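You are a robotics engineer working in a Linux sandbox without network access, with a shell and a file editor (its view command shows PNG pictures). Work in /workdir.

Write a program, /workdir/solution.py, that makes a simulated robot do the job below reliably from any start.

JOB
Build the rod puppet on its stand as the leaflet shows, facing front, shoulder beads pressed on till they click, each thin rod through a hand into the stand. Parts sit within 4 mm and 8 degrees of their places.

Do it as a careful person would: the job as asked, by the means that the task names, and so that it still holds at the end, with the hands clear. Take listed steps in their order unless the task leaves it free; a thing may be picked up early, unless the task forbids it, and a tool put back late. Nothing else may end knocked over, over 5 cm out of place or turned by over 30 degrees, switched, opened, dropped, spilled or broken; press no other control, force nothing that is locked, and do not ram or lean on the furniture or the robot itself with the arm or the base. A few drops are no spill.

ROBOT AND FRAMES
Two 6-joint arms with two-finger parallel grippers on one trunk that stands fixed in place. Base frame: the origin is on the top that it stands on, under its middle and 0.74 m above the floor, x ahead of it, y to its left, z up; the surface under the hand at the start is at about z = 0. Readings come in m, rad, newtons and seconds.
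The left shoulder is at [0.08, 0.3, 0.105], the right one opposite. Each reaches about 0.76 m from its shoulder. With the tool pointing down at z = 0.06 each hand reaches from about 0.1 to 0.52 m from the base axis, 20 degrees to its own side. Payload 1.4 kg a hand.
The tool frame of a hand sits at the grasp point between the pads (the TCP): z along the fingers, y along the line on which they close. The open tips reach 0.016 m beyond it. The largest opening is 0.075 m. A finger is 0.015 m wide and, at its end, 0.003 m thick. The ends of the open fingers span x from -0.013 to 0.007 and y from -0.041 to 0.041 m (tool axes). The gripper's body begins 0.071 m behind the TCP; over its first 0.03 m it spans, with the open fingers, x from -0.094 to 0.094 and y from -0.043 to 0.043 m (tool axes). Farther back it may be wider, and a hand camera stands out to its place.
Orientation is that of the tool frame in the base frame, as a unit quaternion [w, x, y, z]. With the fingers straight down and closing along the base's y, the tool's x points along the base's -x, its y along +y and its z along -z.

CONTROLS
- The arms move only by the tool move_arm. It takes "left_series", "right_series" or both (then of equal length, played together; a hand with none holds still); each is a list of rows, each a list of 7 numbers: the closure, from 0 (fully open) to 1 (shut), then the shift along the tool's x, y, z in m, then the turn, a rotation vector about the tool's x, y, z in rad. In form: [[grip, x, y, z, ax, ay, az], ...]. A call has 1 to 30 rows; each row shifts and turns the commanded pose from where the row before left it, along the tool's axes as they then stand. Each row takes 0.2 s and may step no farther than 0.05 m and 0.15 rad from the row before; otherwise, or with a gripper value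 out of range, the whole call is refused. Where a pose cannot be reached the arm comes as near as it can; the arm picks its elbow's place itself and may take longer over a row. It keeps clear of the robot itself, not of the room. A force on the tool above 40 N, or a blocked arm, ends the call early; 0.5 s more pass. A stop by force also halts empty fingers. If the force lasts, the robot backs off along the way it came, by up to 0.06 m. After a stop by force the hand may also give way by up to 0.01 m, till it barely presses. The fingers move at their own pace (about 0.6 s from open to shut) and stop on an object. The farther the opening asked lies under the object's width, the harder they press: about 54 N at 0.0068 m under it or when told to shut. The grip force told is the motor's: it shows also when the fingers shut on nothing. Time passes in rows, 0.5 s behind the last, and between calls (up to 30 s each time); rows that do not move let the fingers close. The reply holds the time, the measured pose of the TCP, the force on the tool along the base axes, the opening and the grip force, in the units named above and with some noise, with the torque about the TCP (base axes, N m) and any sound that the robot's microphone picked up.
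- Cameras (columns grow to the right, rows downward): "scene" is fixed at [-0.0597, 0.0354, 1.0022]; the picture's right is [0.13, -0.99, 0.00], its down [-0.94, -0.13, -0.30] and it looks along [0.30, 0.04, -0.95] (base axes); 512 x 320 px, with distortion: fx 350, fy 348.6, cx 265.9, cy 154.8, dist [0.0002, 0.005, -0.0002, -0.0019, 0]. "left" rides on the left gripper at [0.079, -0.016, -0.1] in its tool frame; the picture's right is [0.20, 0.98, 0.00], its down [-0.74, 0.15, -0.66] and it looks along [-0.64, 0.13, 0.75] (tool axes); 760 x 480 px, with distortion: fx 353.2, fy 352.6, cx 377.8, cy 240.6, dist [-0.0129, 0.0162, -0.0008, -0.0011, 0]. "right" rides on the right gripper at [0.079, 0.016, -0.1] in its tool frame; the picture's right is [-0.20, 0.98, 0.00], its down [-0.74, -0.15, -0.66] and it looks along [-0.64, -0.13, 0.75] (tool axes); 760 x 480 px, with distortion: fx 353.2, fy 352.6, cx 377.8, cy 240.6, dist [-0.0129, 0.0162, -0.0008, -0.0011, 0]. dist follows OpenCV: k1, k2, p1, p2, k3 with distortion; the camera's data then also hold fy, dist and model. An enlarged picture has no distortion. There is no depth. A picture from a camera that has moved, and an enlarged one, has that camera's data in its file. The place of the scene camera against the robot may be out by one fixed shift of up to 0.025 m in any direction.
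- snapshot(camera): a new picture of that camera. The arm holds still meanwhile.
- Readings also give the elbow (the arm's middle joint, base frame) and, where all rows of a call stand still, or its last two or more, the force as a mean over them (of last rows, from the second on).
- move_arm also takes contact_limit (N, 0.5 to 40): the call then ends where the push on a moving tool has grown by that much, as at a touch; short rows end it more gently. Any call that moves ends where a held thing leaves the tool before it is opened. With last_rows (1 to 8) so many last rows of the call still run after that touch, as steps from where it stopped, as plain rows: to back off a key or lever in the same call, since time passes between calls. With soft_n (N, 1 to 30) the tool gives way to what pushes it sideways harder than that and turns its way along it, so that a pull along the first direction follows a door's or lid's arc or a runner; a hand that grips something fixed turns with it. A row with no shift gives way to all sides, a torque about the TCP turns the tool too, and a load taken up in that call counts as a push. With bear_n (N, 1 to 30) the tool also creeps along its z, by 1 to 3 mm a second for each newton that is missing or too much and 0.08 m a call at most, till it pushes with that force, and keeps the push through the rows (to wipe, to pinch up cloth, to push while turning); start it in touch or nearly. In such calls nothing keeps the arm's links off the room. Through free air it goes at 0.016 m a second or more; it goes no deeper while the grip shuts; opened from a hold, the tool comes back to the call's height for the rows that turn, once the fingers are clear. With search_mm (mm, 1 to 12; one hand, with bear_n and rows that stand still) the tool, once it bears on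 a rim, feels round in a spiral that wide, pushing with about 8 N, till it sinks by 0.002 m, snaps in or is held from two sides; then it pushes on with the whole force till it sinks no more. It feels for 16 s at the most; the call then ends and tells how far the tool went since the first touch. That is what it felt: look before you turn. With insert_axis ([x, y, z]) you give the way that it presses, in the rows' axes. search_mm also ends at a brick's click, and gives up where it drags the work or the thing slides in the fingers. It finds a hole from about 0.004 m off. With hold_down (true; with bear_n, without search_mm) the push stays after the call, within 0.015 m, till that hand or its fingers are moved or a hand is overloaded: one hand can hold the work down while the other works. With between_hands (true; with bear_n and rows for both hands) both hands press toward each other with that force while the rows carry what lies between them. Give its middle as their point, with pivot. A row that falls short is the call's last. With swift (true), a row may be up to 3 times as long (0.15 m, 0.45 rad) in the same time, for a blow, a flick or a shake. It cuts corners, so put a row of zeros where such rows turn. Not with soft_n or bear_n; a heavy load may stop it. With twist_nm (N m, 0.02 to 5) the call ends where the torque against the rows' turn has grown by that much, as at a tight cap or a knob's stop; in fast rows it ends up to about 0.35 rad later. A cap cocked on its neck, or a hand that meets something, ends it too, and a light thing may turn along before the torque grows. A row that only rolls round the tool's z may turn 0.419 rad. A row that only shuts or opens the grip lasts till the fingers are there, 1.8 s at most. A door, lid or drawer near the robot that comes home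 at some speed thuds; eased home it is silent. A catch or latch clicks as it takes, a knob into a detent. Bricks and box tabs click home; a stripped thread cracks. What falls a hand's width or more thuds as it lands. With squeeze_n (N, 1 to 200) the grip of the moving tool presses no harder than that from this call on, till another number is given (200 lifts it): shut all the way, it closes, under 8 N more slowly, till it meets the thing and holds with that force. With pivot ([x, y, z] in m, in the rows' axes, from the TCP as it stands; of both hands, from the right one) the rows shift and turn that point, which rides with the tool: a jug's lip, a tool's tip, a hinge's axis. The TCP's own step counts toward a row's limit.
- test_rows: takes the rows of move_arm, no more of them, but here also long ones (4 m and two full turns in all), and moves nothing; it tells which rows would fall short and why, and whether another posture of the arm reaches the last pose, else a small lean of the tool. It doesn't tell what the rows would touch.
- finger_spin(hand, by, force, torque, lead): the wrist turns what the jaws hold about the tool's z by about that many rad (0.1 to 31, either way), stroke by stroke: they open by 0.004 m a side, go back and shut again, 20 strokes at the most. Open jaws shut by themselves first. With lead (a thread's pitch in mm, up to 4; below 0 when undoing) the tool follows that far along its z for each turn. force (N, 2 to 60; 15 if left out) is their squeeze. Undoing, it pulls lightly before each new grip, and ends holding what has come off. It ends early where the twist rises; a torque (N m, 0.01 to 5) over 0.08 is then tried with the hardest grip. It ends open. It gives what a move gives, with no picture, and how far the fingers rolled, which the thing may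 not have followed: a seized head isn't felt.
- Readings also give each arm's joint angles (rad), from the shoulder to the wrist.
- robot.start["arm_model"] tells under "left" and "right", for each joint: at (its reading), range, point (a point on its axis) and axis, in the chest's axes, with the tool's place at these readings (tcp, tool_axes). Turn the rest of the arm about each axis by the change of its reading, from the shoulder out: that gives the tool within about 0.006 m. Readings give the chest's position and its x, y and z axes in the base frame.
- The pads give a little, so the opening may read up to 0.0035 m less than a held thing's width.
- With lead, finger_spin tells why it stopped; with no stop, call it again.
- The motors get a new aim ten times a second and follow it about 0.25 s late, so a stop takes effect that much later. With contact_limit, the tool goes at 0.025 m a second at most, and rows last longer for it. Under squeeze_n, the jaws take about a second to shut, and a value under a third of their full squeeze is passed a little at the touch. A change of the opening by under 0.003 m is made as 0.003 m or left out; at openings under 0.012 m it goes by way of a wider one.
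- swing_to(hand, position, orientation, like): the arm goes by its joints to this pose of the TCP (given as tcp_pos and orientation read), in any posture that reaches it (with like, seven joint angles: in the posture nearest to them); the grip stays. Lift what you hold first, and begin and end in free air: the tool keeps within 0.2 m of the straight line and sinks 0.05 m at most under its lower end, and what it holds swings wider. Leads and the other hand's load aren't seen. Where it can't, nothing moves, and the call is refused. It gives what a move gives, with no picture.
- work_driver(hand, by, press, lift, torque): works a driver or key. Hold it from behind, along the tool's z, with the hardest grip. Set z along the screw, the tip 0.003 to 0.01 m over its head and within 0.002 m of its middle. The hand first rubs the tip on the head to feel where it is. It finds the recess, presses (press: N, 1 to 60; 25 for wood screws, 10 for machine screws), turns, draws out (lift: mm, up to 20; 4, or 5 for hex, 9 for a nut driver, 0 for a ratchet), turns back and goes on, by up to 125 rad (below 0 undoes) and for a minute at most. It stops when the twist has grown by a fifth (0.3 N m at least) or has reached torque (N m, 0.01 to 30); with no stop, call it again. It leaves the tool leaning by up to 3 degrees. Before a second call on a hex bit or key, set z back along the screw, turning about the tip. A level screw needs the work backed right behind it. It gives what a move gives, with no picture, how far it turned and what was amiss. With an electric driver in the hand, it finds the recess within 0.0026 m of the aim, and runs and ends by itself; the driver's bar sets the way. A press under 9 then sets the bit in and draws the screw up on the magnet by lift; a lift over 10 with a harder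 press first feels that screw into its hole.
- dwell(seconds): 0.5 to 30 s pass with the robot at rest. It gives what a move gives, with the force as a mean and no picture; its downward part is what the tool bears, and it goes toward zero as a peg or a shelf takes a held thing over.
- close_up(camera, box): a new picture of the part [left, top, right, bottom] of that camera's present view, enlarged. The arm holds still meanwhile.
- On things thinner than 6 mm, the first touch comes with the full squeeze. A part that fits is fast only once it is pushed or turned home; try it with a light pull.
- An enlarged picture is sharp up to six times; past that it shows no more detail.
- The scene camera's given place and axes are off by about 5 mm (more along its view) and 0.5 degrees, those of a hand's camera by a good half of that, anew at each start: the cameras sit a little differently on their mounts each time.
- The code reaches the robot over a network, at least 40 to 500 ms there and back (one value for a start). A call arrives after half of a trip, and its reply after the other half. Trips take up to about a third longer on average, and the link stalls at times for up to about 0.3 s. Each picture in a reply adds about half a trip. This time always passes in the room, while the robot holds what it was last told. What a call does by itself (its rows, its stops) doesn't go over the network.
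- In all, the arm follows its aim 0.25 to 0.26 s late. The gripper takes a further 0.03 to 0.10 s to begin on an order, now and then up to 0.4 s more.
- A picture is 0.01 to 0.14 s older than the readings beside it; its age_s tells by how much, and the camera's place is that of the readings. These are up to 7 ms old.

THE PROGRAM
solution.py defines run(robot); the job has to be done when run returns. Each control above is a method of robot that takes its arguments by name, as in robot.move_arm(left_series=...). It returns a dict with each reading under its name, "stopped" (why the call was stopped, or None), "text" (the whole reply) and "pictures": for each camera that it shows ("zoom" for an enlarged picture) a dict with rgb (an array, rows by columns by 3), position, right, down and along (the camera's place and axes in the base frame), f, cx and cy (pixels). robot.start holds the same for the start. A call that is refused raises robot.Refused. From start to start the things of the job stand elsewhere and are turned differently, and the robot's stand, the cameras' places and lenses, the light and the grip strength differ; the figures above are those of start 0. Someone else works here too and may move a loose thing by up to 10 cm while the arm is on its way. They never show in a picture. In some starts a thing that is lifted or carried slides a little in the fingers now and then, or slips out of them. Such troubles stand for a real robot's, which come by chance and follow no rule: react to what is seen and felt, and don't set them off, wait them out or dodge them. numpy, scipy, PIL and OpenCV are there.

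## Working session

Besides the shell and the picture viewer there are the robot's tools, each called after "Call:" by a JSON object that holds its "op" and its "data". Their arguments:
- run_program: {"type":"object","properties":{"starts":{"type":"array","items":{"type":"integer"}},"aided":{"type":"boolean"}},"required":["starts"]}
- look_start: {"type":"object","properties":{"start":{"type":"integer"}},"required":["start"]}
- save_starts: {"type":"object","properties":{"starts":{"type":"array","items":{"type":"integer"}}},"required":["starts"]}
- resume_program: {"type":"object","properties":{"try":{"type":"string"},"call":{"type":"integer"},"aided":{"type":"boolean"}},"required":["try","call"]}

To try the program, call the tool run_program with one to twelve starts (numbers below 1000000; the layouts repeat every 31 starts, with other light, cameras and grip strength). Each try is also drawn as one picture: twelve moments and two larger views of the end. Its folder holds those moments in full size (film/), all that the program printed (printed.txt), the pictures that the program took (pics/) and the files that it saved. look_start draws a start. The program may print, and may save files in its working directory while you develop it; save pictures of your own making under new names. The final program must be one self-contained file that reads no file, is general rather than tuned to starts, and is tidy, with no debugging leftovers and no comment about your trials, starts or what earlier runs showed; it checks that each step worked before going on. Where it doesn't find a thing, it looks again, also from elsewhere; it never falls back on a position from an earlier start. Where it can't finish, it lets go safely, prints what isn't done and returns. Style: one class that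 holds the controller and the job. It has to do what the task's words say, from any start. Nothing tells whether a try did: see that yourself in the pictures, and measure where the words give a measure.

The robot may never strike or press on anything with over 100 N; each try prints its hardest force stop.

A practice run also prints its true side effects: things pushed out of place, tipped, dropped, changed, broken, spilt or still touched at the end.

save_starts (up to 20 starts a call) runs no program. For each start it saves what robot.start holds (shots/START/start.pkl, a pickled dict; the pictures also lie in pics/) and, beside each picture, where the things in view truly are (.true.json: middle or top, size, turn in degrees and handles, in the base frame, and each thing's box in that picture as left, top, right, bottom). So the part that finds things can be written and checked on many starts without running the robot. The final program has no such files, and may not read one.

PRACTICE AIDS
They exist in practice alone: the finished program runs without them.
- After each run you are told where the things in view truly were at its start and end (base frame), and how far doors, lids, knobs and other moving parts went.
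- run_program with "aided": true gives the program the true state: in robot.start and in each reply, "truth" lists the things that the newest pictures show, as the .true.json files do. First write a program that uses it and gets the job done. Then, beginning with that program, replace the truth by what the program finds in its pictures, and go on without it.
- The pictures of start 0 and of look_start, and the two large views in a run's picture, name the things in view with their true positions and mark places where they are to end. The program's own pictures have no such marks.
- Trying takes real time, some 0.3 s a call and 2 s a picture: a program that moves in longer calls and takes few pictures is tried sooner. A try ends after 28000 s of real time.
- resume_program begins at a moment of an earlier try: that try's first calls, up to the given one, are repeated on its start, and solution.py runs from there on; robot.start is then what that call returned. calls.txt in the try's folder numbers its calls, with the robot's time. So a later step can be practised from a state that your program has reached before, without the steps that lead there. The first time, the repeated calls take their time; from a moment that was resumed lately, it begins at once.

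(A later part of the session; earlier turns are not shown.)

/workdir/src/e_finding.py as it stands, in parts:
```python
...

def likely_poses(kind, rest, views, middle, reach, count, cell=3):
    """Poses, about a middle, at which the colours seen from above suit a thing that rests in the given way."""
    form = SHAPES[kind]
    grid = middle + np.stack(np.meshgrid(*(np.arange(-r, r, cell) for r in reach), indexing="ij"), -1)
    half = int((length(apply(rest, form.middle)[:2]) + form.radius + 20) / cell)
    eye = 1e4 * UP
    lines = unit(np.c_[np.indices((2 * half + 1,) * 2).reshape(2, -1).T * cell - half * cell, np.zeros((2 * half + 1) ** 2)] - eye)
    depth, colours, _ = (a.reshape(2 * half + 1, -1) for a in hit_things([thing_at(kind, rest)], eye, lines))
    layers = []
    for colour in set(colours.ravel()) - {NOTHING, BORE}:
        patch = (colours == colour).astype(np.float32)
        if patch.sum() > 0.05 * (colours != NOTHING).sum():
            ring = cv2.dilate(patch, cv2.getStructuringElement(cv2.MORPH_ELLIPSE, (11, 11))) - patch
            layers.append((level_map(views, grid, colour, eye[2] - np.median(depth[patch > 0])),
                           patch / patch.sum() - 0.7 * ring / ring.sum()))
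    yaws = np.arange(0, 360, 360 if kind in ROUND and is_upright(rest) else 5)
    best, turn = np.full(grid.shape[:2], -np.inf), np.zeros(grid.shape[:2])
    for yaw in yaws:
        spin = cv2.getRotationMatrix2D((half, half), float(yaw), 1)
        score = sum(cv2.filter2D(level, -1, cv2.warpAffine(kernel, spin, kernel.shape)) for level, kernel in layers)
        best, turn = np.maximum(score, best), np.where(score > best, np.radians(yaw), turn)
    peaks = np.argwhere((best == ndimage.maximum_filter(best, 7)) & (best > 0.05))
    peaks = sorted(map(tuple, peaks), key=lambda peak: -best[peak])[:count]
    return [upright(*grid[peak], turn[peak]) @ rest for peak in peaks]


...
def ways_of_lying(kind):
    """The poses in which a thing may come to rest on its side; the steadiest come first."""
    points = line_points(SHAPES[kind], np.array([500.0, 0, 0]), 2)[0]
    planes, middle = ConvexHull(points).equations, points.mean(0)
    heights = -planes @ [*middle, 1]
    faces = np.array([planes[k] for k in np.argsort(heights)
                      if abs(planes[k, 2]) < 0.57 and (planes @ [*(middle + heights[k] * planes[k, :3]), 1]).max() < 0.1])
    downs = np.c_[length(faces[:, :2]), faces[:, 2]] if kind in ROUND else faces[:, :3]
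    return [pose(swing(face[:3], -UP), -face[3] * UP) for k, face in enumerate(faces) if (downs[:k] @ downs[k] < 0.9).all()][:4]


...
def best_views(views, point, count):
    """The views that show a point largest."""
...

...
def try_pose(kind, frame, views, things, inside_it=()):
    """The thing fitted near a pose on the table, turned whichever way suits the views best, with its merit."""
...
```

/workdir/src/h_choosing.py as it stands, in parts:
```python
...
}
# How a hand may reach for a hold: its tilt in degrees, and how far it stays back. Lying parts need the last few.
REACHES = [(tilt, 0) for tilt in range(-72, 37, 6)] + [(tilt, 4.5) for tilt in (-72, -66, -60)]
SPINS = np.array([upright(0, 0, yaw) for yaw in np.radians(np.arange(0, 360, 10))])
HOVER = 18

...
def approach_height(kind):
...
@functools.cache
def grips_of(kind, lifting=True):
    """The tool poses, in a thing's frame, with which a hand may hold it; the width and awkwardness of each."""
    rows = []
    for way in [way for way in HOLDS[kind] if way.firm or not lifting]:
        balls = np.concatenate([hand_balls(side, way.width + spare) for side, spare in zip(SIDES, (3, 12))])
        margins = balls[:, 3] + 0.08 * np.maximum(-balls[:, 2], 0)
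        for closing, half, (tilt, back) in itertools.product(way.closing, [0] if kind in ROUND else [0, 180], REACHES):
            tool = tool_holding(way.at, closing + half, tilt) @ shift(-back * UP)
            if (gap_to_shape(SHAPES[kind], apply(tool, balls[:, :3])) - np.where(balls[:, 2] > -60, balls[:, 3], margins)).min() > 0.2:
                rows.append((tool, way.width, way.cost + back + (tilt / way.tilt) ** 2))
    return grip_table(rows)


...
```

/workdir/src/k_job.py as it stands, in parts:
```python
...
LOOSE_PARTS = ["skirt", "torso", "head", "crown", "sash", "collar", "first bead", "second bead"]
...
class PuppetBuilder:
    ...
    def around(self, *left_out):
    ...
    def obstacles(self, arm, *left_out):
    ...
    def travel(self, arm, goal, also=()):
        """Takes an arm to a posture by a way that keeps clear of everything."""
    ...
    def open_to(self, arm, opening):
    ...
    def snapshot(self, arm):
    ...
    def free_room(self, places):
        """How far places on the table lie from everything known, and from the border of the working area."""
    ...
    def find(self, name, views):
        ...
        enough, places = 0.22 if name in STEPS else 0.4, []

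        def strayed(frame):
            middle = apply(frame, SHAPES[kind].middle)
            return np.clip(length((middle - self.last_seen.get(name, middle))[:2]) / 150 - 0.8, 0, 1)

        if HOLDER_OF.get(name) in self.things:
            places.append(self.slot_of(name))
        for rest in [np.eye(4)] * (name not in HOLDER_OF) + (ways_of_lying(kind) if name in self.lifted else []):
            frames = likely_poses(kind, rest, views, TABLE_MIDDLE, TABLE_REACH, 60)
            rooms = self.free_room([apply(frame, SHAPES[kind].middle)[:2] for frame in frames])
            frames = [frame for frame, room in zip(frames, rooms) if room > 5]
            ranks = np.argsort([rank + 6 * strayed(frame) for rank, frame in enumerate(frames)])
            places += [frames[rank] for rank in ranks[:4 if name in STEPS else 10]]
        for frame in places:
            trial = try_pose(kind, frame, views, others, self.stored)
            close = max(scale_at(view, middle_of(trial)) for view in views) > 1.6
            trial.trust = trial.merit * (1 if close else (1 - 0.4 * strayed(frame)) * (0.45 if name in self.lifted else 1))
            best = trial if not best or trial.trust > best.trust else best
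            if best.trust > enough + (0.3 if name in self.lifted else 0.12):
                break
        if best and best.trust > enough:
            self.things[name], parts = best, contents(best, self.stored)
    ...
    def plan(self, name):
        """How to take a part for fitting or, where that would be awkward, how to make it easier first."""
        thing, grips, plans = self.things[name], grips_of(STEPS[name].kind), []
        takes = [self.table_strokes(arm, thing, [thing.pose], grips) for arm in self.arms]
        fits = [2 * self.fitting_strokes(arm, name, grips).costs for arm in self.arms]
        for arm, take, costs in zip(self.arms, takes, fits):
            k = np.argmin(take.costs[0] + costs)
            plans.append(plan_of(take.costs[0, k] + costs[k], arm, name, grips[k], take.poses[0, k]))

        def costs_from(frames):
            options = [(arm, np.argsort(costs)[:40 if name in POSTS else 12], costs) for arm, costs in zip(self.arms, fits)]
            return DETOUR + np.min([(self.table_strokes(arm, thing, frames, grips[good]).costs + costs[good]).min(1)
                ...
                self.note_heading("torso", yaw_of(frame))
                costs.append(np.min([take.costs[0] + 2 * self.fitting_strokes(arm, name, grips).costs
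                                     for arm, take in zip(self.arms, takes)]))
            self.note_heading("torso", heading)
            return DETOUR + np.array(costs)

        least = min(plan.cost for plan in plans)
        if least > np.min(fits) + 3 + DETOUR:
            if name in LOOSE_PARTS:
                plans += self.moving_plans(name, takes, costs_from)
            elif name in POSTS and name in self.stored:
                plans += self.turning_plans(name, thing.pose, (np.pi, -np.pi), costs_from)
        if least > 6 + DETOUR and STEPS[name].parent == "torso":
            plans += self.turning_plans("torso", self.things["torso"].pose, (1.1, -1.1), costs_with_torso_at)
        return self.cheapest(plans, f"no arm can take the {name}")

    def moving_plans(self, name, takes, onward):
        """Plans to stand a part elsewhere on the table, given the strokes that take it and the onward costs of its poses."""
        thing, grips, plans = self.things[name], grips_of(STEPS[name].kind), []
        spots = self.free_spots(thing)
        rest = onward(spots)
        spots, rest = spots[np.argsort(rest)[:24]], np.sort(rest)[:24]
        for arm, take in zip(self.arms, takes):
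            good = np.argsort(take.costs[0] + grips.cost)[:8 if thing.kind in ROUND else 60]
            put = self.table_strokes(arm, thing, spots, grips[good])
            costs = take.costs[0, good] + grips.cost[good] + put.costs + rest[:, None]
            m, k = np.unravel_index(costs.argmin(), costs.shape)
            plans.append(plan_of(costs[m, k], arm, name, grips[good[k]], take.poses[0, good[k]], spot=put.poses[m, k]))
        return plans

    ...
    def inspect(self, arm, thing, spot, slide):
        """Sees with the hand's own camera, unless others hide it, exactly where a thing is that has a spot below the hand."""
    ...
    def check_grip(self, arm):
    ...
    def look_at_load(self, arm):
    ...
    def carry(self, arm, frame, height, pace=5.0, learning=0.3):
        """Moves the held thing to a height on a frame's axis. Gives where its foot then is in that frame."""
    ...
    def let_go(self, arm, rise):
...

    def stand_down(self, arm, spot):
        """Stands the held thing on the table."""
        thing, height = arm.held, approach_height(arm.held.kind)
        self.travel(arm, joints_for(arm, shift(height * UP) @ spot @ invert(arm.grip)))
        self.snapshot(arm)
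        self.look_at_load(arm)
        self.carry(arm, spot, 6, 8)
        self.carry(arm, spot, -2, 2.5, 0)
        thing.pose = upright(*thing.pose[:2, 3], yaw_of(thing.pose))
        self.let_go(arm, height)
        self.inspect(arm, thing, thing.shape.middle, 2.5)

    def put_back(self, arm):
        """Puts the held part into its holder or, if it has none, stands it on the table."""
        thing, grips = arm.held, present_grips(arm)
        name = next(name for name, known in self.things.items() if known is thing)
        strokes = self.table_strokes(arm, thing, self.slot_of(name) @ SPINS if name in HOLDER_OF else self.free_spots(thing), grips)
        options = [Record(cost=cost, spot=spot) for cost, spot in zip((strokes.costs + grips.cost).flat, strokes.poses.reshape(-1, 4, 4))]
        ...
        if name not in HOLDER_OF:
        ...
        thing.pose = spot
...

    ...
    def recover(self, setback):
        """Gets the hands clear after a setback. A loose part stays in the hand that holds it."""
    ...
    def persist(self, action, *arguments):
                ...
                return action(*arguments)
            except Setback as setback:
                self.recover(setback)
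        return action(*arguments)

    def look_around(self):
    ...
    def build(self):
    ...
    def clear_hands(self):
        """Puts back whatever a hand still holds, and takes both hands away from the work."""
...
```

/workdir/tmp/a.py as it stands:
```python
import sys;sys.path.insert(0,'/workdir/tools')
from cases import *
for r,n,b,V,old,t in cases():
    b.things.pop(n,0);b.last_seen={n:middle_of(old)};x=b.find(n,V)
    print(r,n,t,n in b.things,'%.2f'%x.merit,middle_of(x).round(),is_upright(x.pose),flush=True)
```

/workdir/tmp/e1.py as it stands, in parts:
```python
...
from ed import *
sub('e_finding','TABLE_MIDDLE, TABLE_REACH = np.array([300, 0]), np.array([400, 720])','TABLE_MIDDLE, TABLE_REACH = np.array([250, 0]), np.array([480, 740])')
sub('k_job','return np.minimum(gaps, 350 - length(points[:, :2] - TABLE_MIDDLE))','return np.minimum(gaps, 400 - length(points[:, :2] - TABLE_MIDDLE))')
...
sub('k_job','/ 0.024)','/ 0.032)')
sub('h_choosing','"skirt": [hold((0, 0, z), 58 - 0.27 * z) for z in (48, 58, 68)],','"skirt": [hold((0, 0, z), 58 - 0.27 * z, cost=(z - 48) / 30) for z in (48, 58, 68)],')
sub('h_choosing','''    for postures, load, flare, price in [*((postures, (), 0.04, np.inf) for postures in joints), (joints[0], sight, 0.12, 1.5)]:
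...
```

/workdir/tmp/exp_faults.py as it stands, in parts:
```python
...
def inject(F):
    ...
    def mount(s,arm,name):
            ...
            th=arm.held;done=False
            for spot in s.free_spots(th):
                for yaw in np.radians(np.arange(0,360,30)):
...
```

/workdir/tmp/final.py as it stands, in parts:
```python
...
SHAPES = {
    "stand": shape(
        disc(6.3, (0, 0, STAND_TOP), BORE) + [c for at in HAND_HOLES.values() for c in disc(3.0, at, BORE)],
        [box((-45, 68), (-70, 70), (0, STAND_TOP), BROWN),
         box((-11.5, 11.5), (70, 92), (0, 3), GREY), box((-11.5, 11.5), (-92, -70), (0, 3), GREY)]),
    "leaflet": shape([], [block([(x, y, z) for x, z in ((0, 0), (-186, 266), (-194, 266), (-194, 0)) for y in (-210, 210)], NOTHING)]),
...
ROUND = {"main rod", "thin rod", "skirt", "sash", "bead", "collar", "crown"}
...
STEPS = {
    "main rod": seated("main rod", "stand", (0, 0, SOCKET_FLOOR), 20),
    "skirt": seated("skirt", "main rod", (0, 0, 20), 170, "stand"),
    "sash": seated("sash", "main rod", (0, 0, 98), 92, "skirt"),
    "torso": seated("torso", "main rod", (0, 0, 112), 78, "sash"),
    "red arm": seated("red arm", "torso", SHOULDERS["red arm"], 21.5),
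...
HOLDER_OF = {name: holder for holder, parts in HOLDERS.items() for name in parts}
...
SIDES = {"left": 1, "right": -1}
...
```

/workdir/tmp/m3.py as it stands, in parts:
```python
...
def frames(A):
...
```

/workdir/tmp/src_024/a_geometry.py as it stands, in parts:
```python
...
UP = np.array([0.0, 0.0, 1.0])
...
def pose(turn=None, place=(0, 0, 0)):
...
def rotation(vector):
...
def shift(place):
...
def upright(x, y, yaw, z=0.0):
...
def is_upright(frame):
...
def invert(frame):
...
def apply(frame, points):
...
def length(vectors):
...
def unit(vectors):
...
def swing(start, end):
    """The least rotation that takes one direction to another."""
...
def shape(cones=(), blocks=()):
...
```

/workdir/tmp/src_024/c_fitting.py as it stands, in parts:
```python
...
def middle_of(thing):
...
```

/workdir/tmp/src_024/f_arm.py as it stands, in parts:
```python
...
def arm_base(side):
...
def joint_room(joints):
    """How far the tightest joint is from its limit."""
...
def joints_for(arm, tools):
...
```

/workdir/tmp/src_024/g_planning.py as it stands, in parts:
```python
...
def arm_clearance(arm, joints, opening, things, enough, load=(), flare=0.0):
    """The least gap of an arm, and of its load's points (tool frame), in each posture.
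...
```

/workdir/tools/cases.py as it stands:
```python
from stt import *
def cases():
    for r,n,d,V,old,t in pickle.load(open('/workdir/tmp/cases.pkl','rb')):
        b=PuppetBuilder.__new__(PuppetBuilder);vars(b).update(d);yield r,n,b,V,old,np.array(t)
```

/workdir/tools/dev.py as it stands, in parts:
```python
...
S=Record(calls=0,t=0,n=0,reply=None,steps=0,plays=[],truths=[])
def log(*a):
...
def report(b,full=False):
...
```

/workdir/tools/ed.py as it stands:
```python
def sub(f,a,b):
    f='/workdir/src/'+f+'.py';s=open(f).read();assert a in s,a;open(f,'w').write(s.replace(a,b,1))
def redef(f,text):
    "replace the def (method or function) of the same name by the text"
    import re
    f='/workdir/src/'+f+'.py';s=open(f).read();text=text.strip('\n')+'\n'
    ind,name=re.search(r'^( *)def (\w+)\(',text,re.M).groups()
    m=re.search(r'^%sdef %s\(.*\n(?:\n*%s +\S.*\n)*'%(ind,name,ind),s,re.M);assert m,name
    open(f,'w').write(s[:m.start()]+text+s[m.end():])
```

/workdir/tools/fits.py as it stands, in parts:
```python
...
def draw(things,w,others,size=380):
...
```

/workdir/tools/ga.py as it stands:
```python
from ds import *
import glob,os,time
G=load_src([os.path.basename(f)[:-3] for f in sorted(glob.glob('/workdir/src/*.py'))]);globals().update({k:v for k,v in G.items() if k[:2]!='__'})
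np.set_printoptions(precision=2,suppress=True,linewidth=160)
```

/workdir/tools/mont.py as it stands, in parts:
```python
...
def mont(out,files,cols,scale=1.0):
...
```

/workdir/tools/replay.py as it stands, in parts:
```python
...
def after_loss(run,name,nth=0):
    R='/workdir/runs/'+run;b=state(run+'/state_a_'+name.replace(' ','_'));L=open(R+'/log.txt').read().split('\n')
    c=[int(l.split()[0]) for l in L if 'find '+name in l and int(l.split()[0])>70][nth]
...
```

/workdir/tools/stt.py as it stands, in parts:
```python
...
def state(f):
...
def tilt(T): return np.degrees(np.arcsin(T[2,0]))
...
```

View /workdir/tmp/m.jpg

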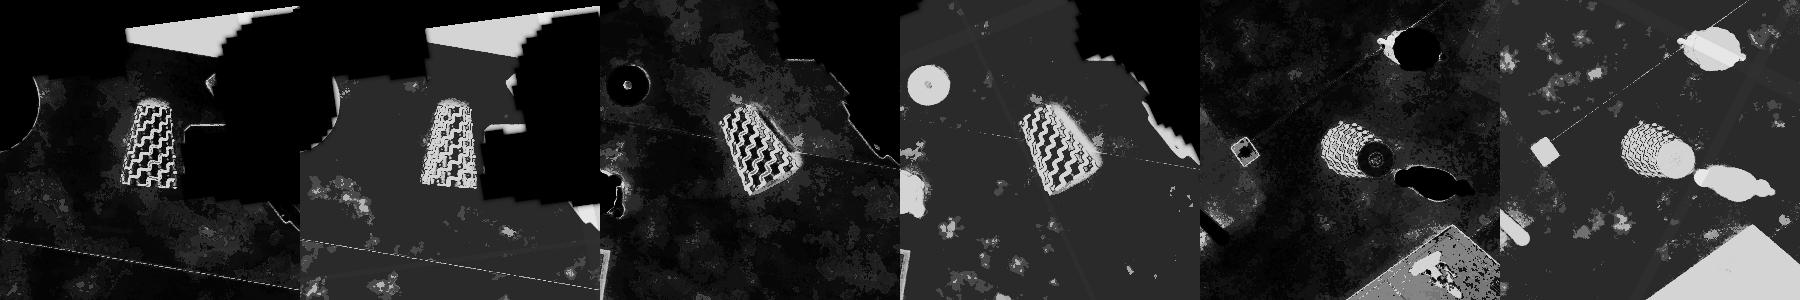

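```bash
cd /workdir/tools; export OPENBLAS_NUM_THREADS=1; python - <<'P'
from ed import *
sub('e_finding','''def likely_poses(kind, rest, views, middle, reach, count, cell=3):
    """Poses, about a middle, at which the colours seen from above suit a thing that rests in the given way."""''','''def likely_poses(kind, rest, views, cell=3):
    """Poses at which the colours seen from above suit a thing that rests in the given way; the best come first."""''')
sub('e_finding','grid = middle + np.stack(np.meshgrid(*(np.arange(-r, r, cell) for r in reach)','grid = TABLE_MIDDLE + np.stack(np.meshgrid(*(np.arange(-r, r, cell) for r in TABLE_REACH)')
sub('e_finding','key=lambda peak: -best[peak])[:count]','key=lambda peak: -best[peak])')
sub('k_job','likely_poses(kind, rest, views, TABLE_MIDDLE, TABLE_REACH, 60)','likely_poses(kind, rest, views)')
P
python ../tmp/a.py
cat > tlying.py <<'P'
"can lying parts be planned for?"
from stt import *
rng=np.random.default_rng(0)
for n in sys.argv[2:]:
    n=n.replace('_',' ');b=state(sys.argv[1]+'/state_a_'+n.replace(' ','_'));t=b.things[n];b.stored.discard(n);o=[]
    for a in b.arms: a.joints=a.rest
    for k in range(8):
        while 1:
            p=rng.uniform((150,-400),(450,400));del b.things[n];ok=b.free_room([p])[0]>t.shape.radius+20;b.things[n]=t
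            if ok: break
        W=ways_of_lying(t.kind);t.pose=upright(*p,rng.uniform(0,6.28))@W[k%len(W)];t.pose[:2,3]+=p-middle_of(t)[:2];r='X'
        for d in (0,4,8,12):
            for a in b.arms: a.daring=d
            try: q=b.plan(n);r='d%d/t%d%s'%(d,tilt(q.grip.tool),'s' if q.spot is not None else '');break
            except Setback: pass
        o.append('%d:%s'%(k%len(W),r))
    print(n,*o,flush=True)
P
(python tlying.py 023_start18 main_rod skirt sash torso red_arm > ../tmp/a.txt & python tlying.py 023_start18 first_bead collar head crown first_thin_rod > ../tmp/b.txt; wait); cat ../tmp/a.txt ../tmp/b.txt
```

```text
024_start0 skirt [ 60. 160.  20.] False 0.15 [ 36. 158.  39.] True
024_start1 torso [210. -10.  10.] True 0.58 [205. -17.  14.] False
024_start1 collar [ 340. -180.  170.] False 0.27 [ 383. -238.    6.] True
024_start2 main rod [ 230. -120.  120.] False 0.41 [ 207. -118.    6.] False
024_start3 red arm [260. -20.  50.] True 0.62 [261. -23.  56.] True
024_start4 skirt [190. 160.  20.] False 0.45 [189. 163.  23.] False
024_start5 main rod [ 480. -150.  100.] True 0.67 [ 494. -143.  101.] True
024_start5 skirt [270. 130.  40.] True 0.57 [273. 139.  39.] True
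024_start5 second thin rod [160.  70.   0.] True 0.57 [147.  80.   4.] False
main rod 0:X 0:d0/t-72 0:X 0:d0/t-66 0:d0/t-72 0:X 0:X 0:X
skirt 0:X 0:X 0:X 0:X 0:X 0:X 0:d0/t-66 0:X
sash 0:X 0:X 0:X 0:d0/t-66 0:X 0:d0/t-59 0:d0/t-59 0:X
torso 0:d0/t35s 1:d0/t-72 0:d0/t35s 1:d0/t-66 0:d0/t-53s 1:X 0:d0/t-53s 1:d0/t-53
red arm 0:d0/t-35 1:d0/t-42 2:X 3:X 0:X 1:X 2:X 3:X
first bead 0:d0/t-59 1:X 2:d0/t-35 0:d0/t-59 1:X 2:d0/t-35 0:X 1:X
collar 0:d0/t-59 0:d0/t-59 0:d0/t-59 0:d0/t-72 0:d0/t-59 0:X 0:X 0:X
head 0:d0/t35s 1:X 2:d0/t-66 3:X 0:d0/t35s 1:d0/t-59s 2:X 3:d0/t-66s
crown 0:X 0:X 0:X 0:X 0:X 0:X 0:X 0:X
first thin rod 0:X 0:X 0:d0/t-66 0:X 0:X 0:X 0:d0/t-72 0:X
```

```bash
cd /workdir/tools; export OPENBLAS_NUM_THREADS=1; grep -n "def upright" -A8 ../src/a_geometry.py; grep -n "def is_upright" -A3 ../src/a_geometry.py;  grep -n "def yaw_of" -A3 ../src/a_geometry.py; python - <<'P'
from ed import *
sub('h_choosing','''# How a hand may reach for a hold: its tilt in degrees, and how far it stays back. Lying parts need the last few.
REACHES = [(tilt, 0) for tilt in range(-72, 37, 6)] + [(tilt, 4.5) for tilt in (-72, -66, -60)]
''','''# How a hand may reach for a hold: its tilt in degrees, and how far it stays back.
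STANDING_REACHES = [(tilt, 0) for tilt in range(-72, 37, 6)]
LYING_REACHES = [(tilt, back) for tilt in range(-96, 97, 12) for back in (0, 4.5)]
''')
sub('h_choosing','def grips_of(kind, lifting=True):','def grips_of(kind, standing=True, lifting=True):')
sub('h_choosing','''        for closing, half, (tilt, back) in itertools.product(way.closing, [0] if kind in ROUND else [0, 180], REACHES):''','''        for closing, half, (tilt, back) in itertools.product(way.closing, [0] if kind in ROUND else [0, 180], reaches):''')
sub('h_choosing','''    rows = []
    for way in''','''    rows, reaches = [], STANDING_REACHES if standing else LYING_REACHES
    for way in''')
redef('k_job','''
    def free_spots(self, name):
        """Poses in which a part could stand freely on the table, or lie as it does, mostly within both arms' reach."""
        thing, places = self.things[name], self.chance.uniform((120, -450), (520, 450), (600, 2))
        spans = np.array([length(places - arm_base(side)[:2]) for side in SIDES])
        merit = np.minimum(self.free_room(places), 90) - 0.2 * np.maximum(spans.max(0) - 400, 0)
        merit[(self.free_room(places) < max(thing.shape.radius, 50)) | (spans.min(0) < 170)] = -np.inf
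        spots = [thing.pose[:2, 3]] if thing.pose[2, 3] < 3 else []
        while len(spots) < 12 and np.isfinite(merit.max()):
            spots.append(places[merit.argmax()])
            merit[length(places - spots[-1]) < 60] = -np.inf
        yaws = np.radians(np.arange(0, 360, 30))
        rests = [upright(0, 0, yaw) for yaw in yaws[:1 if thing.kind in ROUND else None] if name in LOOSE_PARTS]
        if not is_upright(thing.pose) and all(arm.held is not thing for arm in self.arms):
            rests += [upright(0, 0, yaw) @ shift(middle_of(thing) * [-1, -1, 0]) @ thing.pose for yaw in yaws]
        return np.array([shift((*spot, 0)) @ rest for spot in spots for rest in rests])
''')
sub('k_job','''        thing, grips, plans = self.things[name], grips_of(STEPS[name].kind), []
        takes =''','''        thing, plans = self.things[name], []
        grips = grips_of(thing.kind, is_upright(thing.pose))
        takes =''')
sub('k_job','''            if name in LOOSE_PARTS:
                plans += self.moving_plans(name, takes, costs_from)
            elif name in POSTS and name in self.stored:''','''            if name not in self.stored:
                plans += self.moving_plans(name, grips, takes, costs_from)
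            elif name in POSTS:''')
sub('k_job','''    def moving_plans(self, name, takes, onward):
        """Plans to stand a part elsewhere on the table, given the strokes that take it and the onward costs of its poses."""
        thing, grips, plans = self.things[name], grips_of(STEPS[name].kind), []
        spots = self.free_spots(thing)
''','''    def moving_plans(self, name, grips, takes, onward):
        """Plans to put a part elsewhere on the table, given the strokes that take it and the onward costs of its poses."""
        thing, spots, plans = self.things[name], self.free_spots(name), []
''')
sub('k_job','else self.free_spots(thing), grips)','else self.free_spots(name), grips)')
redef('k_job','''
    def stand_down(self, arm, spot):
        """Sets the held thing down on the table."""
        thing, height = arm.held, approach_height(arm.held.kind)
        self.travel(arm, joints_for(arm, shift(height * UP) @ spot @ invert(arm.grip)))
        self.snapshot(arm)
        self.look_at_load(arm)
        self.carry(arm, shift(6 * UP) @ spot, 0, 8)
        self.carry(arm, shift(-2 * UP) @ spot, 0, 2.5, 0)
        thing.pose = shift((thing.pose - spot)[:3, 3] * [1, 1, 0]) @ spot
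        self.let_go(arm, height)
        self.inspect(arm, thing, thing.shape.middle, 2.5)
''')
P
sed -i 's/stand_down/set_down/g' ../src/k_job.py; sed -i 's/s.free_spots(th)/s.free_spots("sash")/' ../tmp/exp_faults.py
time (python tlying.py 023_start18 main_rod skirt sash torso red_arm > ../tmp/a.txt & python tlying.py 023_start18 first_bead collar head crown first_thin_rod > ../tmp/b.txt; wait); cat ../tmp/a.txt ../tmp/b.txt
```

```text
35:def upright(x, y, yaw, z=0.0):
36-    return pose(rotation(UP * yaw), (x, y, z))
37-
38-
39-def yaw_of(frame):
40-    return np.arctan2(frame[1, 0], frame[0, 0])
41-
42-
43-def is_upright(frame):
43:def is_upright(frame):
44-    return frame[2, 2] > 0.95
45-
46-
39:def yaw_of(frame):
40-    return np.arctan2(frame[1, 0], frame[0, 0])
41-
42-
main rod 0:d0/t59 0:d0/t-84 0:X 0:d0/t59 0:d0/t-72 0:d0/t59 0:d0/t59 0:X
skirt 0:d0/t-84s 0:d0/t59 0:d0/t59 0:d0/t-84s 0:d0/t-84s 0:d0/t59 0:d0/t-72 0:d0/t84s
sash 0:d0/t59 0:d0/t59 0:d0/t59 0:d0/t-72 0:d0/t-84 0:d0/t-59 0:d0/t-59 0:d0/t-84
torso 0:d0/t48s 1:d0/t-84 0:d0/t48s 1:d0/t-72 0:d0/t-48s 1:d0/t72 0:d0/t-48s 1:d0/t-59
red arm 0:d0/t-35 1:d0/t-48 2:X 3:X 0:d0/t-84s 1:X 2:X 3:X
first bead 0:d0/t-59 1:X 2:d0/t-35 0:d0/t-59 1:X 2:d0/t-35 0:d0/t48 1:X
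collar 0:d0/t-59 0:d0/t-59 0:d0/t-59 0:d0/t-84 0:d0/t-59 0:d0/t48 0:d0/t59 0:d0/t-84
head 0:d0/t35s 1:d0/t-83 2:d0/t-72 3:X 0:d0/t48s 1:d0/t-59s 2:d0/t48s 3:d0/t-59s
crown 0:X 0:X 0:d0/t-84 0:d0/t72 0:d0/t-84 0:d0/t-84 0:d12/t-84 0:d0/t-84
first thin rod 0:d12/t84s 0:d0/t59 0:d0/t-72 0:d12/t84s 0:d0/t-84 0:d12/t84s 0:d0/t-72 0:d0/t59
real	3m10.130s
user	5m34.492s
sys	0m4.929s
```

```bash
cd /workdir/tools; export OPENBLAS_NUM_THREADS=1; python - <<'P'
from ed import *
redef('k_job','''
    def free_spots(self, name):
        """Poses in which a part could rest freely on the table, mostly within both arms' reach. An upright part stays so."""
        thing, places = self.things[name], self.chance.uniform((120, -450), (520, 450), (600, 2))
        spans = np.array([length(places - arm_base(side)[:2]) for side in SIDES])
        merit = np.minimum(self.free_room(places), 90) - 0.2 * np.maximum(spans.max(0) - 400, 0)
        merit[(self.free_room(places) < max(thing.shape.radius, 50)) | (spans.min(0) < 170)] = -np.inf
        spots = [thing.pose[:2, 3]] if thing.pose[2, 3] < 3 and is_upright(thing.pose) else []
        while len(spots) < 12 and np.isfinite(merit.max()):
            spots.append(places[merit.argmax()])
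            merit[length(places - spots[-1]) < 60] = -np.inf
        rests = ways_of_resting(name, not is_upright(thing.pose))
        return np.array([upright(*spot, yaw) @ rest for spot in spots for rest in rests
                         for yaw in np.radians(np.arange(0, 360, 360 if thing.kind in ROUND and is_upright(rest) else 30))])
''')
sub('e_finding','''    return [pose(swing(face[:3], -UP), -face[3] * UP) for k, face in enumerate(faces) if (downs[:k] @ downs[k] < 0.9).all()][:4]
''','''    rests = [pose(swing(face[:3], -UP), -face[3] * UP) for k, face in enumerate(faces) if (downs[:k] @ downs[k] < 0.9).all()]
    return [shift(apply(rest, SHAPES[kind].middle) * [-1, -1, 0]) @ rest for rest in rests[:4]]


def ways_of_resting(name, fallen):
    """The poses in which the named thing may rest on the table. Parts that come in a holder cannot stand."""
    return [np.eye(4)] * (name not in HOLDER_OF) + (ways_of_lying(STEPS[name].kind) if fallen else [])
''')
sub('k_job','for rest in [np.eye(4)] * (name not in HOLDER_OF) + (ways_of_lying(kind) if name in self.lifted else []):','for rest in ways_of_resting(name, name in self.lifted):')
sub('k_job','''        except Setback as setback:
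            print(f"Not finished: {setback}. Not fitted:", ", ".join(n for n in STEPS if n not in self.built) or "nothing")
            self.recover(setback)''','''        except Exception as trouble:
            print(f"Not finished: {trouble}. Not fitted:", ", ".join(n for n in STEPS if n not in self.built) or "nothing")
            self.recover(trouble)''')
P
python undef.py; python ../tmp/a.py
time (python tlying.py 023_start18 red_arm > ../tmp/a.txt & python tplan3.py 023_start17 023_start22 024_start16 024_start23 > ../tmp/b.txt; wait); cat ../tmp/a.txt ../tmp/b.txt
```

```text
self attrs unknown set() lines 2388 longest 150
024_start0 skirt [ 60. 160.  20.] False 0.15 [ 36. 158.  39.] True
024_start1 torso [210. -10.  10.] True 0.57 [205. -17.  14.] False
024_start1 collar [ 340. -180.  170.] False 0.27 [ 383. -238.    6.] True
024_start2 main rod [ 230. -120.  120.] False 0.41 [ 211. -112.    6.] False
024_start3 red arm [260. -20.  50.] True 0.62 [261. -23.  56.] True
024_start4 skirt [190. 160.  20.] False 0.45 [189. 163.  23.] False
024_start5 main rod [ 480. -150.  100.] True 0.67 [ 494. -143.  101.] True
024_start5 skirt [270. 130.  40.] True 0.57 [273. 139.  39.] True
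024_start5 second thin rod [160.  70.   0.] True 0.54 [162.  69.   4.] False
red arm 0:d0/t-35 1:d0/t-36 2:X 3:X 0:d0/t-35 1:d0/t24s 2:X 3:X
023_start17 16s  tors l-42/29:10 l-54/29:2 turn-tor-44 | firs FAIL 
023_start22 15s  tors l-54/64:9 | firs FAIL 
024_start16 14s  tors l-6/6:11 l-42/29:5 
024_start23 14s  skir l-60/39:11 | red  r-48/15:10 | blue r-36/15:9 | head r12/10:11 r-48/10:4 
real	1m38.223s
user	2m27.125s
sys	0m9.433s
```

```bash
cd /workdir/tools; export OPENBLAS_NUM_THREADS=1; cat > ../tmp/b.py <<'P'
import sys;sys.path.insert(0,'/workdir/tools')
from cases import *
from fits import draw
ims=[]
for r,n,b,V,old,t in cases():
    if n!='skirt': continue
    b.things.pop(n,0);rest=ways_of_lying(n)[0]
    fr=likely_poses(n,rest,V);M=np.array([apply(f,SHAPES[n].middle)[:2] for f in fr]);d=length(M-t[:2])
    for k in np.flatnonzero(d<40):
        x=try_pose(n,fr[k],V,b.around());print(k,M[k],b.free_room(M[k:k+1]),x.merit,x.support);ims.append(draw([x],best_views(V,t,1)[0],[]))
    break
mont('/workdir/tmp/m.jpg',ims,6)
P
python ../tmp/b.py
```

```text
129 [ 49. 160.] [35.27] 0.3102997678500071 0.4207815921747089
192 [ 91. 163.] [31.87] 0.18816051020812066 0.3215991737743756
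196 [ 88. 139.] [55.9] 0.15629457438175753 0.282212778263831
210 [ 64. 133.] [62.12] 0.1744635324155189 0.2615815328503029
291 [ 40. 187.] [8.35] 0.15350589858822503 0.27592329220539297
```

```bash
cd /workdir/tools; export OPENBLAS_NUM_THREADS=1; python - <<'P'
from ed import *
sub('k_job','''            frames = [frame for frame, room in zip(frames, rooms) if room > 5]
            ranks = np.argsort([rank + 6 * strayed(frame) for rank, frame in enumerate(frames)])
            places += [frames[rank] for rank in ranks[:4 if name in STEPS else 10]]
''','''            for far in (False, True):
                free = [frame for frame, room in zip(frames, rooms) if room > 5 and strayed(frame) == far]
                places += free[:4 if name in STEPS else 10]
''')
sub('k_job','''            return np.clip(length((middle - self.last_seen.get(name, middle))[:2]) / 150 - 0.8, 0, 1)''','''            return length((middle - self.last_seen.get(name, middle))[:2]) > 130''')
P
python ../tmp/a.py; cat > ../tmp/exp.py <<'P'
import os
K=int(os.getcwd().split('start')[1].split('_')[0])
FAULTS={0:{'skirt':'tip','sash':'lift','first bead':'tip'},1:{'sash':'tip','collar':'over','crown':'tip'},2:{'main rod':'mid','sash':'over','red arm':'back'},
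        3:{'red arm':'lift','blue arm':'mid','crown':'lift'},5:{'first bead':'over','head':'tip','second thin rod':'mid'}}
def inject(F):
    def drop(arm):
        c=arm.closure;log('INJECT drop');b.open_to(arm,min(arm.width+14,75));b.open_to(arm,0)
    _m=PuppetBuilder.mount
    def mount(s,arm,name):
        how=F.pop(name,None)
        if how: log('INJECT',name,how)
        if how=='lift': drop(arm)
        if how=='back': return s.put_back(arm)
        if how in('tip','mid'):
            th=arm.held;done=False
            for spot in s.free_spots('crown'):
                for yaw in np.radians(np.arange(0,360,30)):
                    fr=shift(35*UP)@spot@upright(0,0,yaw)@pose(rotation(unit(s.chance.normal(size=3)*[1,1,0])*(0.9 if how=='tip' else 0.3)))
                    q=joints_for(arm,fr@invert(arm.grip))
                    if s.free_room([spot[:2,3]])[0]>50 and joint_room(q)>0.1 and arm_clearance(arm,q[None],75,s.obstacles(arm),20)>15:
                        s.travel(arm,q);done=True;break
                if done: break
            drop(arm)
        if how=='over':
            _e=s.engage
            def eng(*a):
                del s.engage;drop(arm);s.check_grip(arm)
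            s.engage=eng
        return _m(s,arm,name)
    PuppetBuilder.mount=mount
try:
    b.look_around()
    if K in FAULTS: inject(FAULTS[K])
    b.build();b.clear_hands();b.robot.snapshot(camera='scene');print('done');log('END',report(b,True))
except Exception as e:
    log('ERROR',[(f.name,f.lineno) for f in traceback.extract_tb(e.__traceback__)],repr(e));print(b.built[-1:],repr(e))
pickle.dump(S.plays,open('plays.pkl','wb'));pickle.dump(S.truths,open('truths.pkl','wb'))
P
cat ../solution.py; df -h /workdir | tail -1
```

```text
024_start0 skirt [ 60. 160.  20.] False 0.31 [ 50. 160.  23.] False
024_start1 torso [210. -10.  10.] True 0.57 [205. -17.  14.] False
024_start1 collar [ 340. -180.  170.] False 0.27 [ 383. -238.    6.] True
024_start2 main rod [ 230. -120.  120.] False 0.41 [ 211. -112.    6.] False
024_start3 red arm [260. -20.  50.] True 0.62 [261. -23.  56.] True
024_start4 skirt [190. 160.  20.] False 0.45 [189. 163.  23.] False
024_start5 main rod [ 480. -150.  100.] True 0.67 [ 494. -143.  101.] True
024_start5 skirt [270. 130.  40.] True 0.57 [273. 139.  39.] True
024_start5 second thin rod [160.  70.   0.] True 0.54 [162.  69.   4.] False
import sys;sys.path.insert(0,'/workdir/tools')
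from dev import run
/dev/vda        252G   20G   62G  24% /
```

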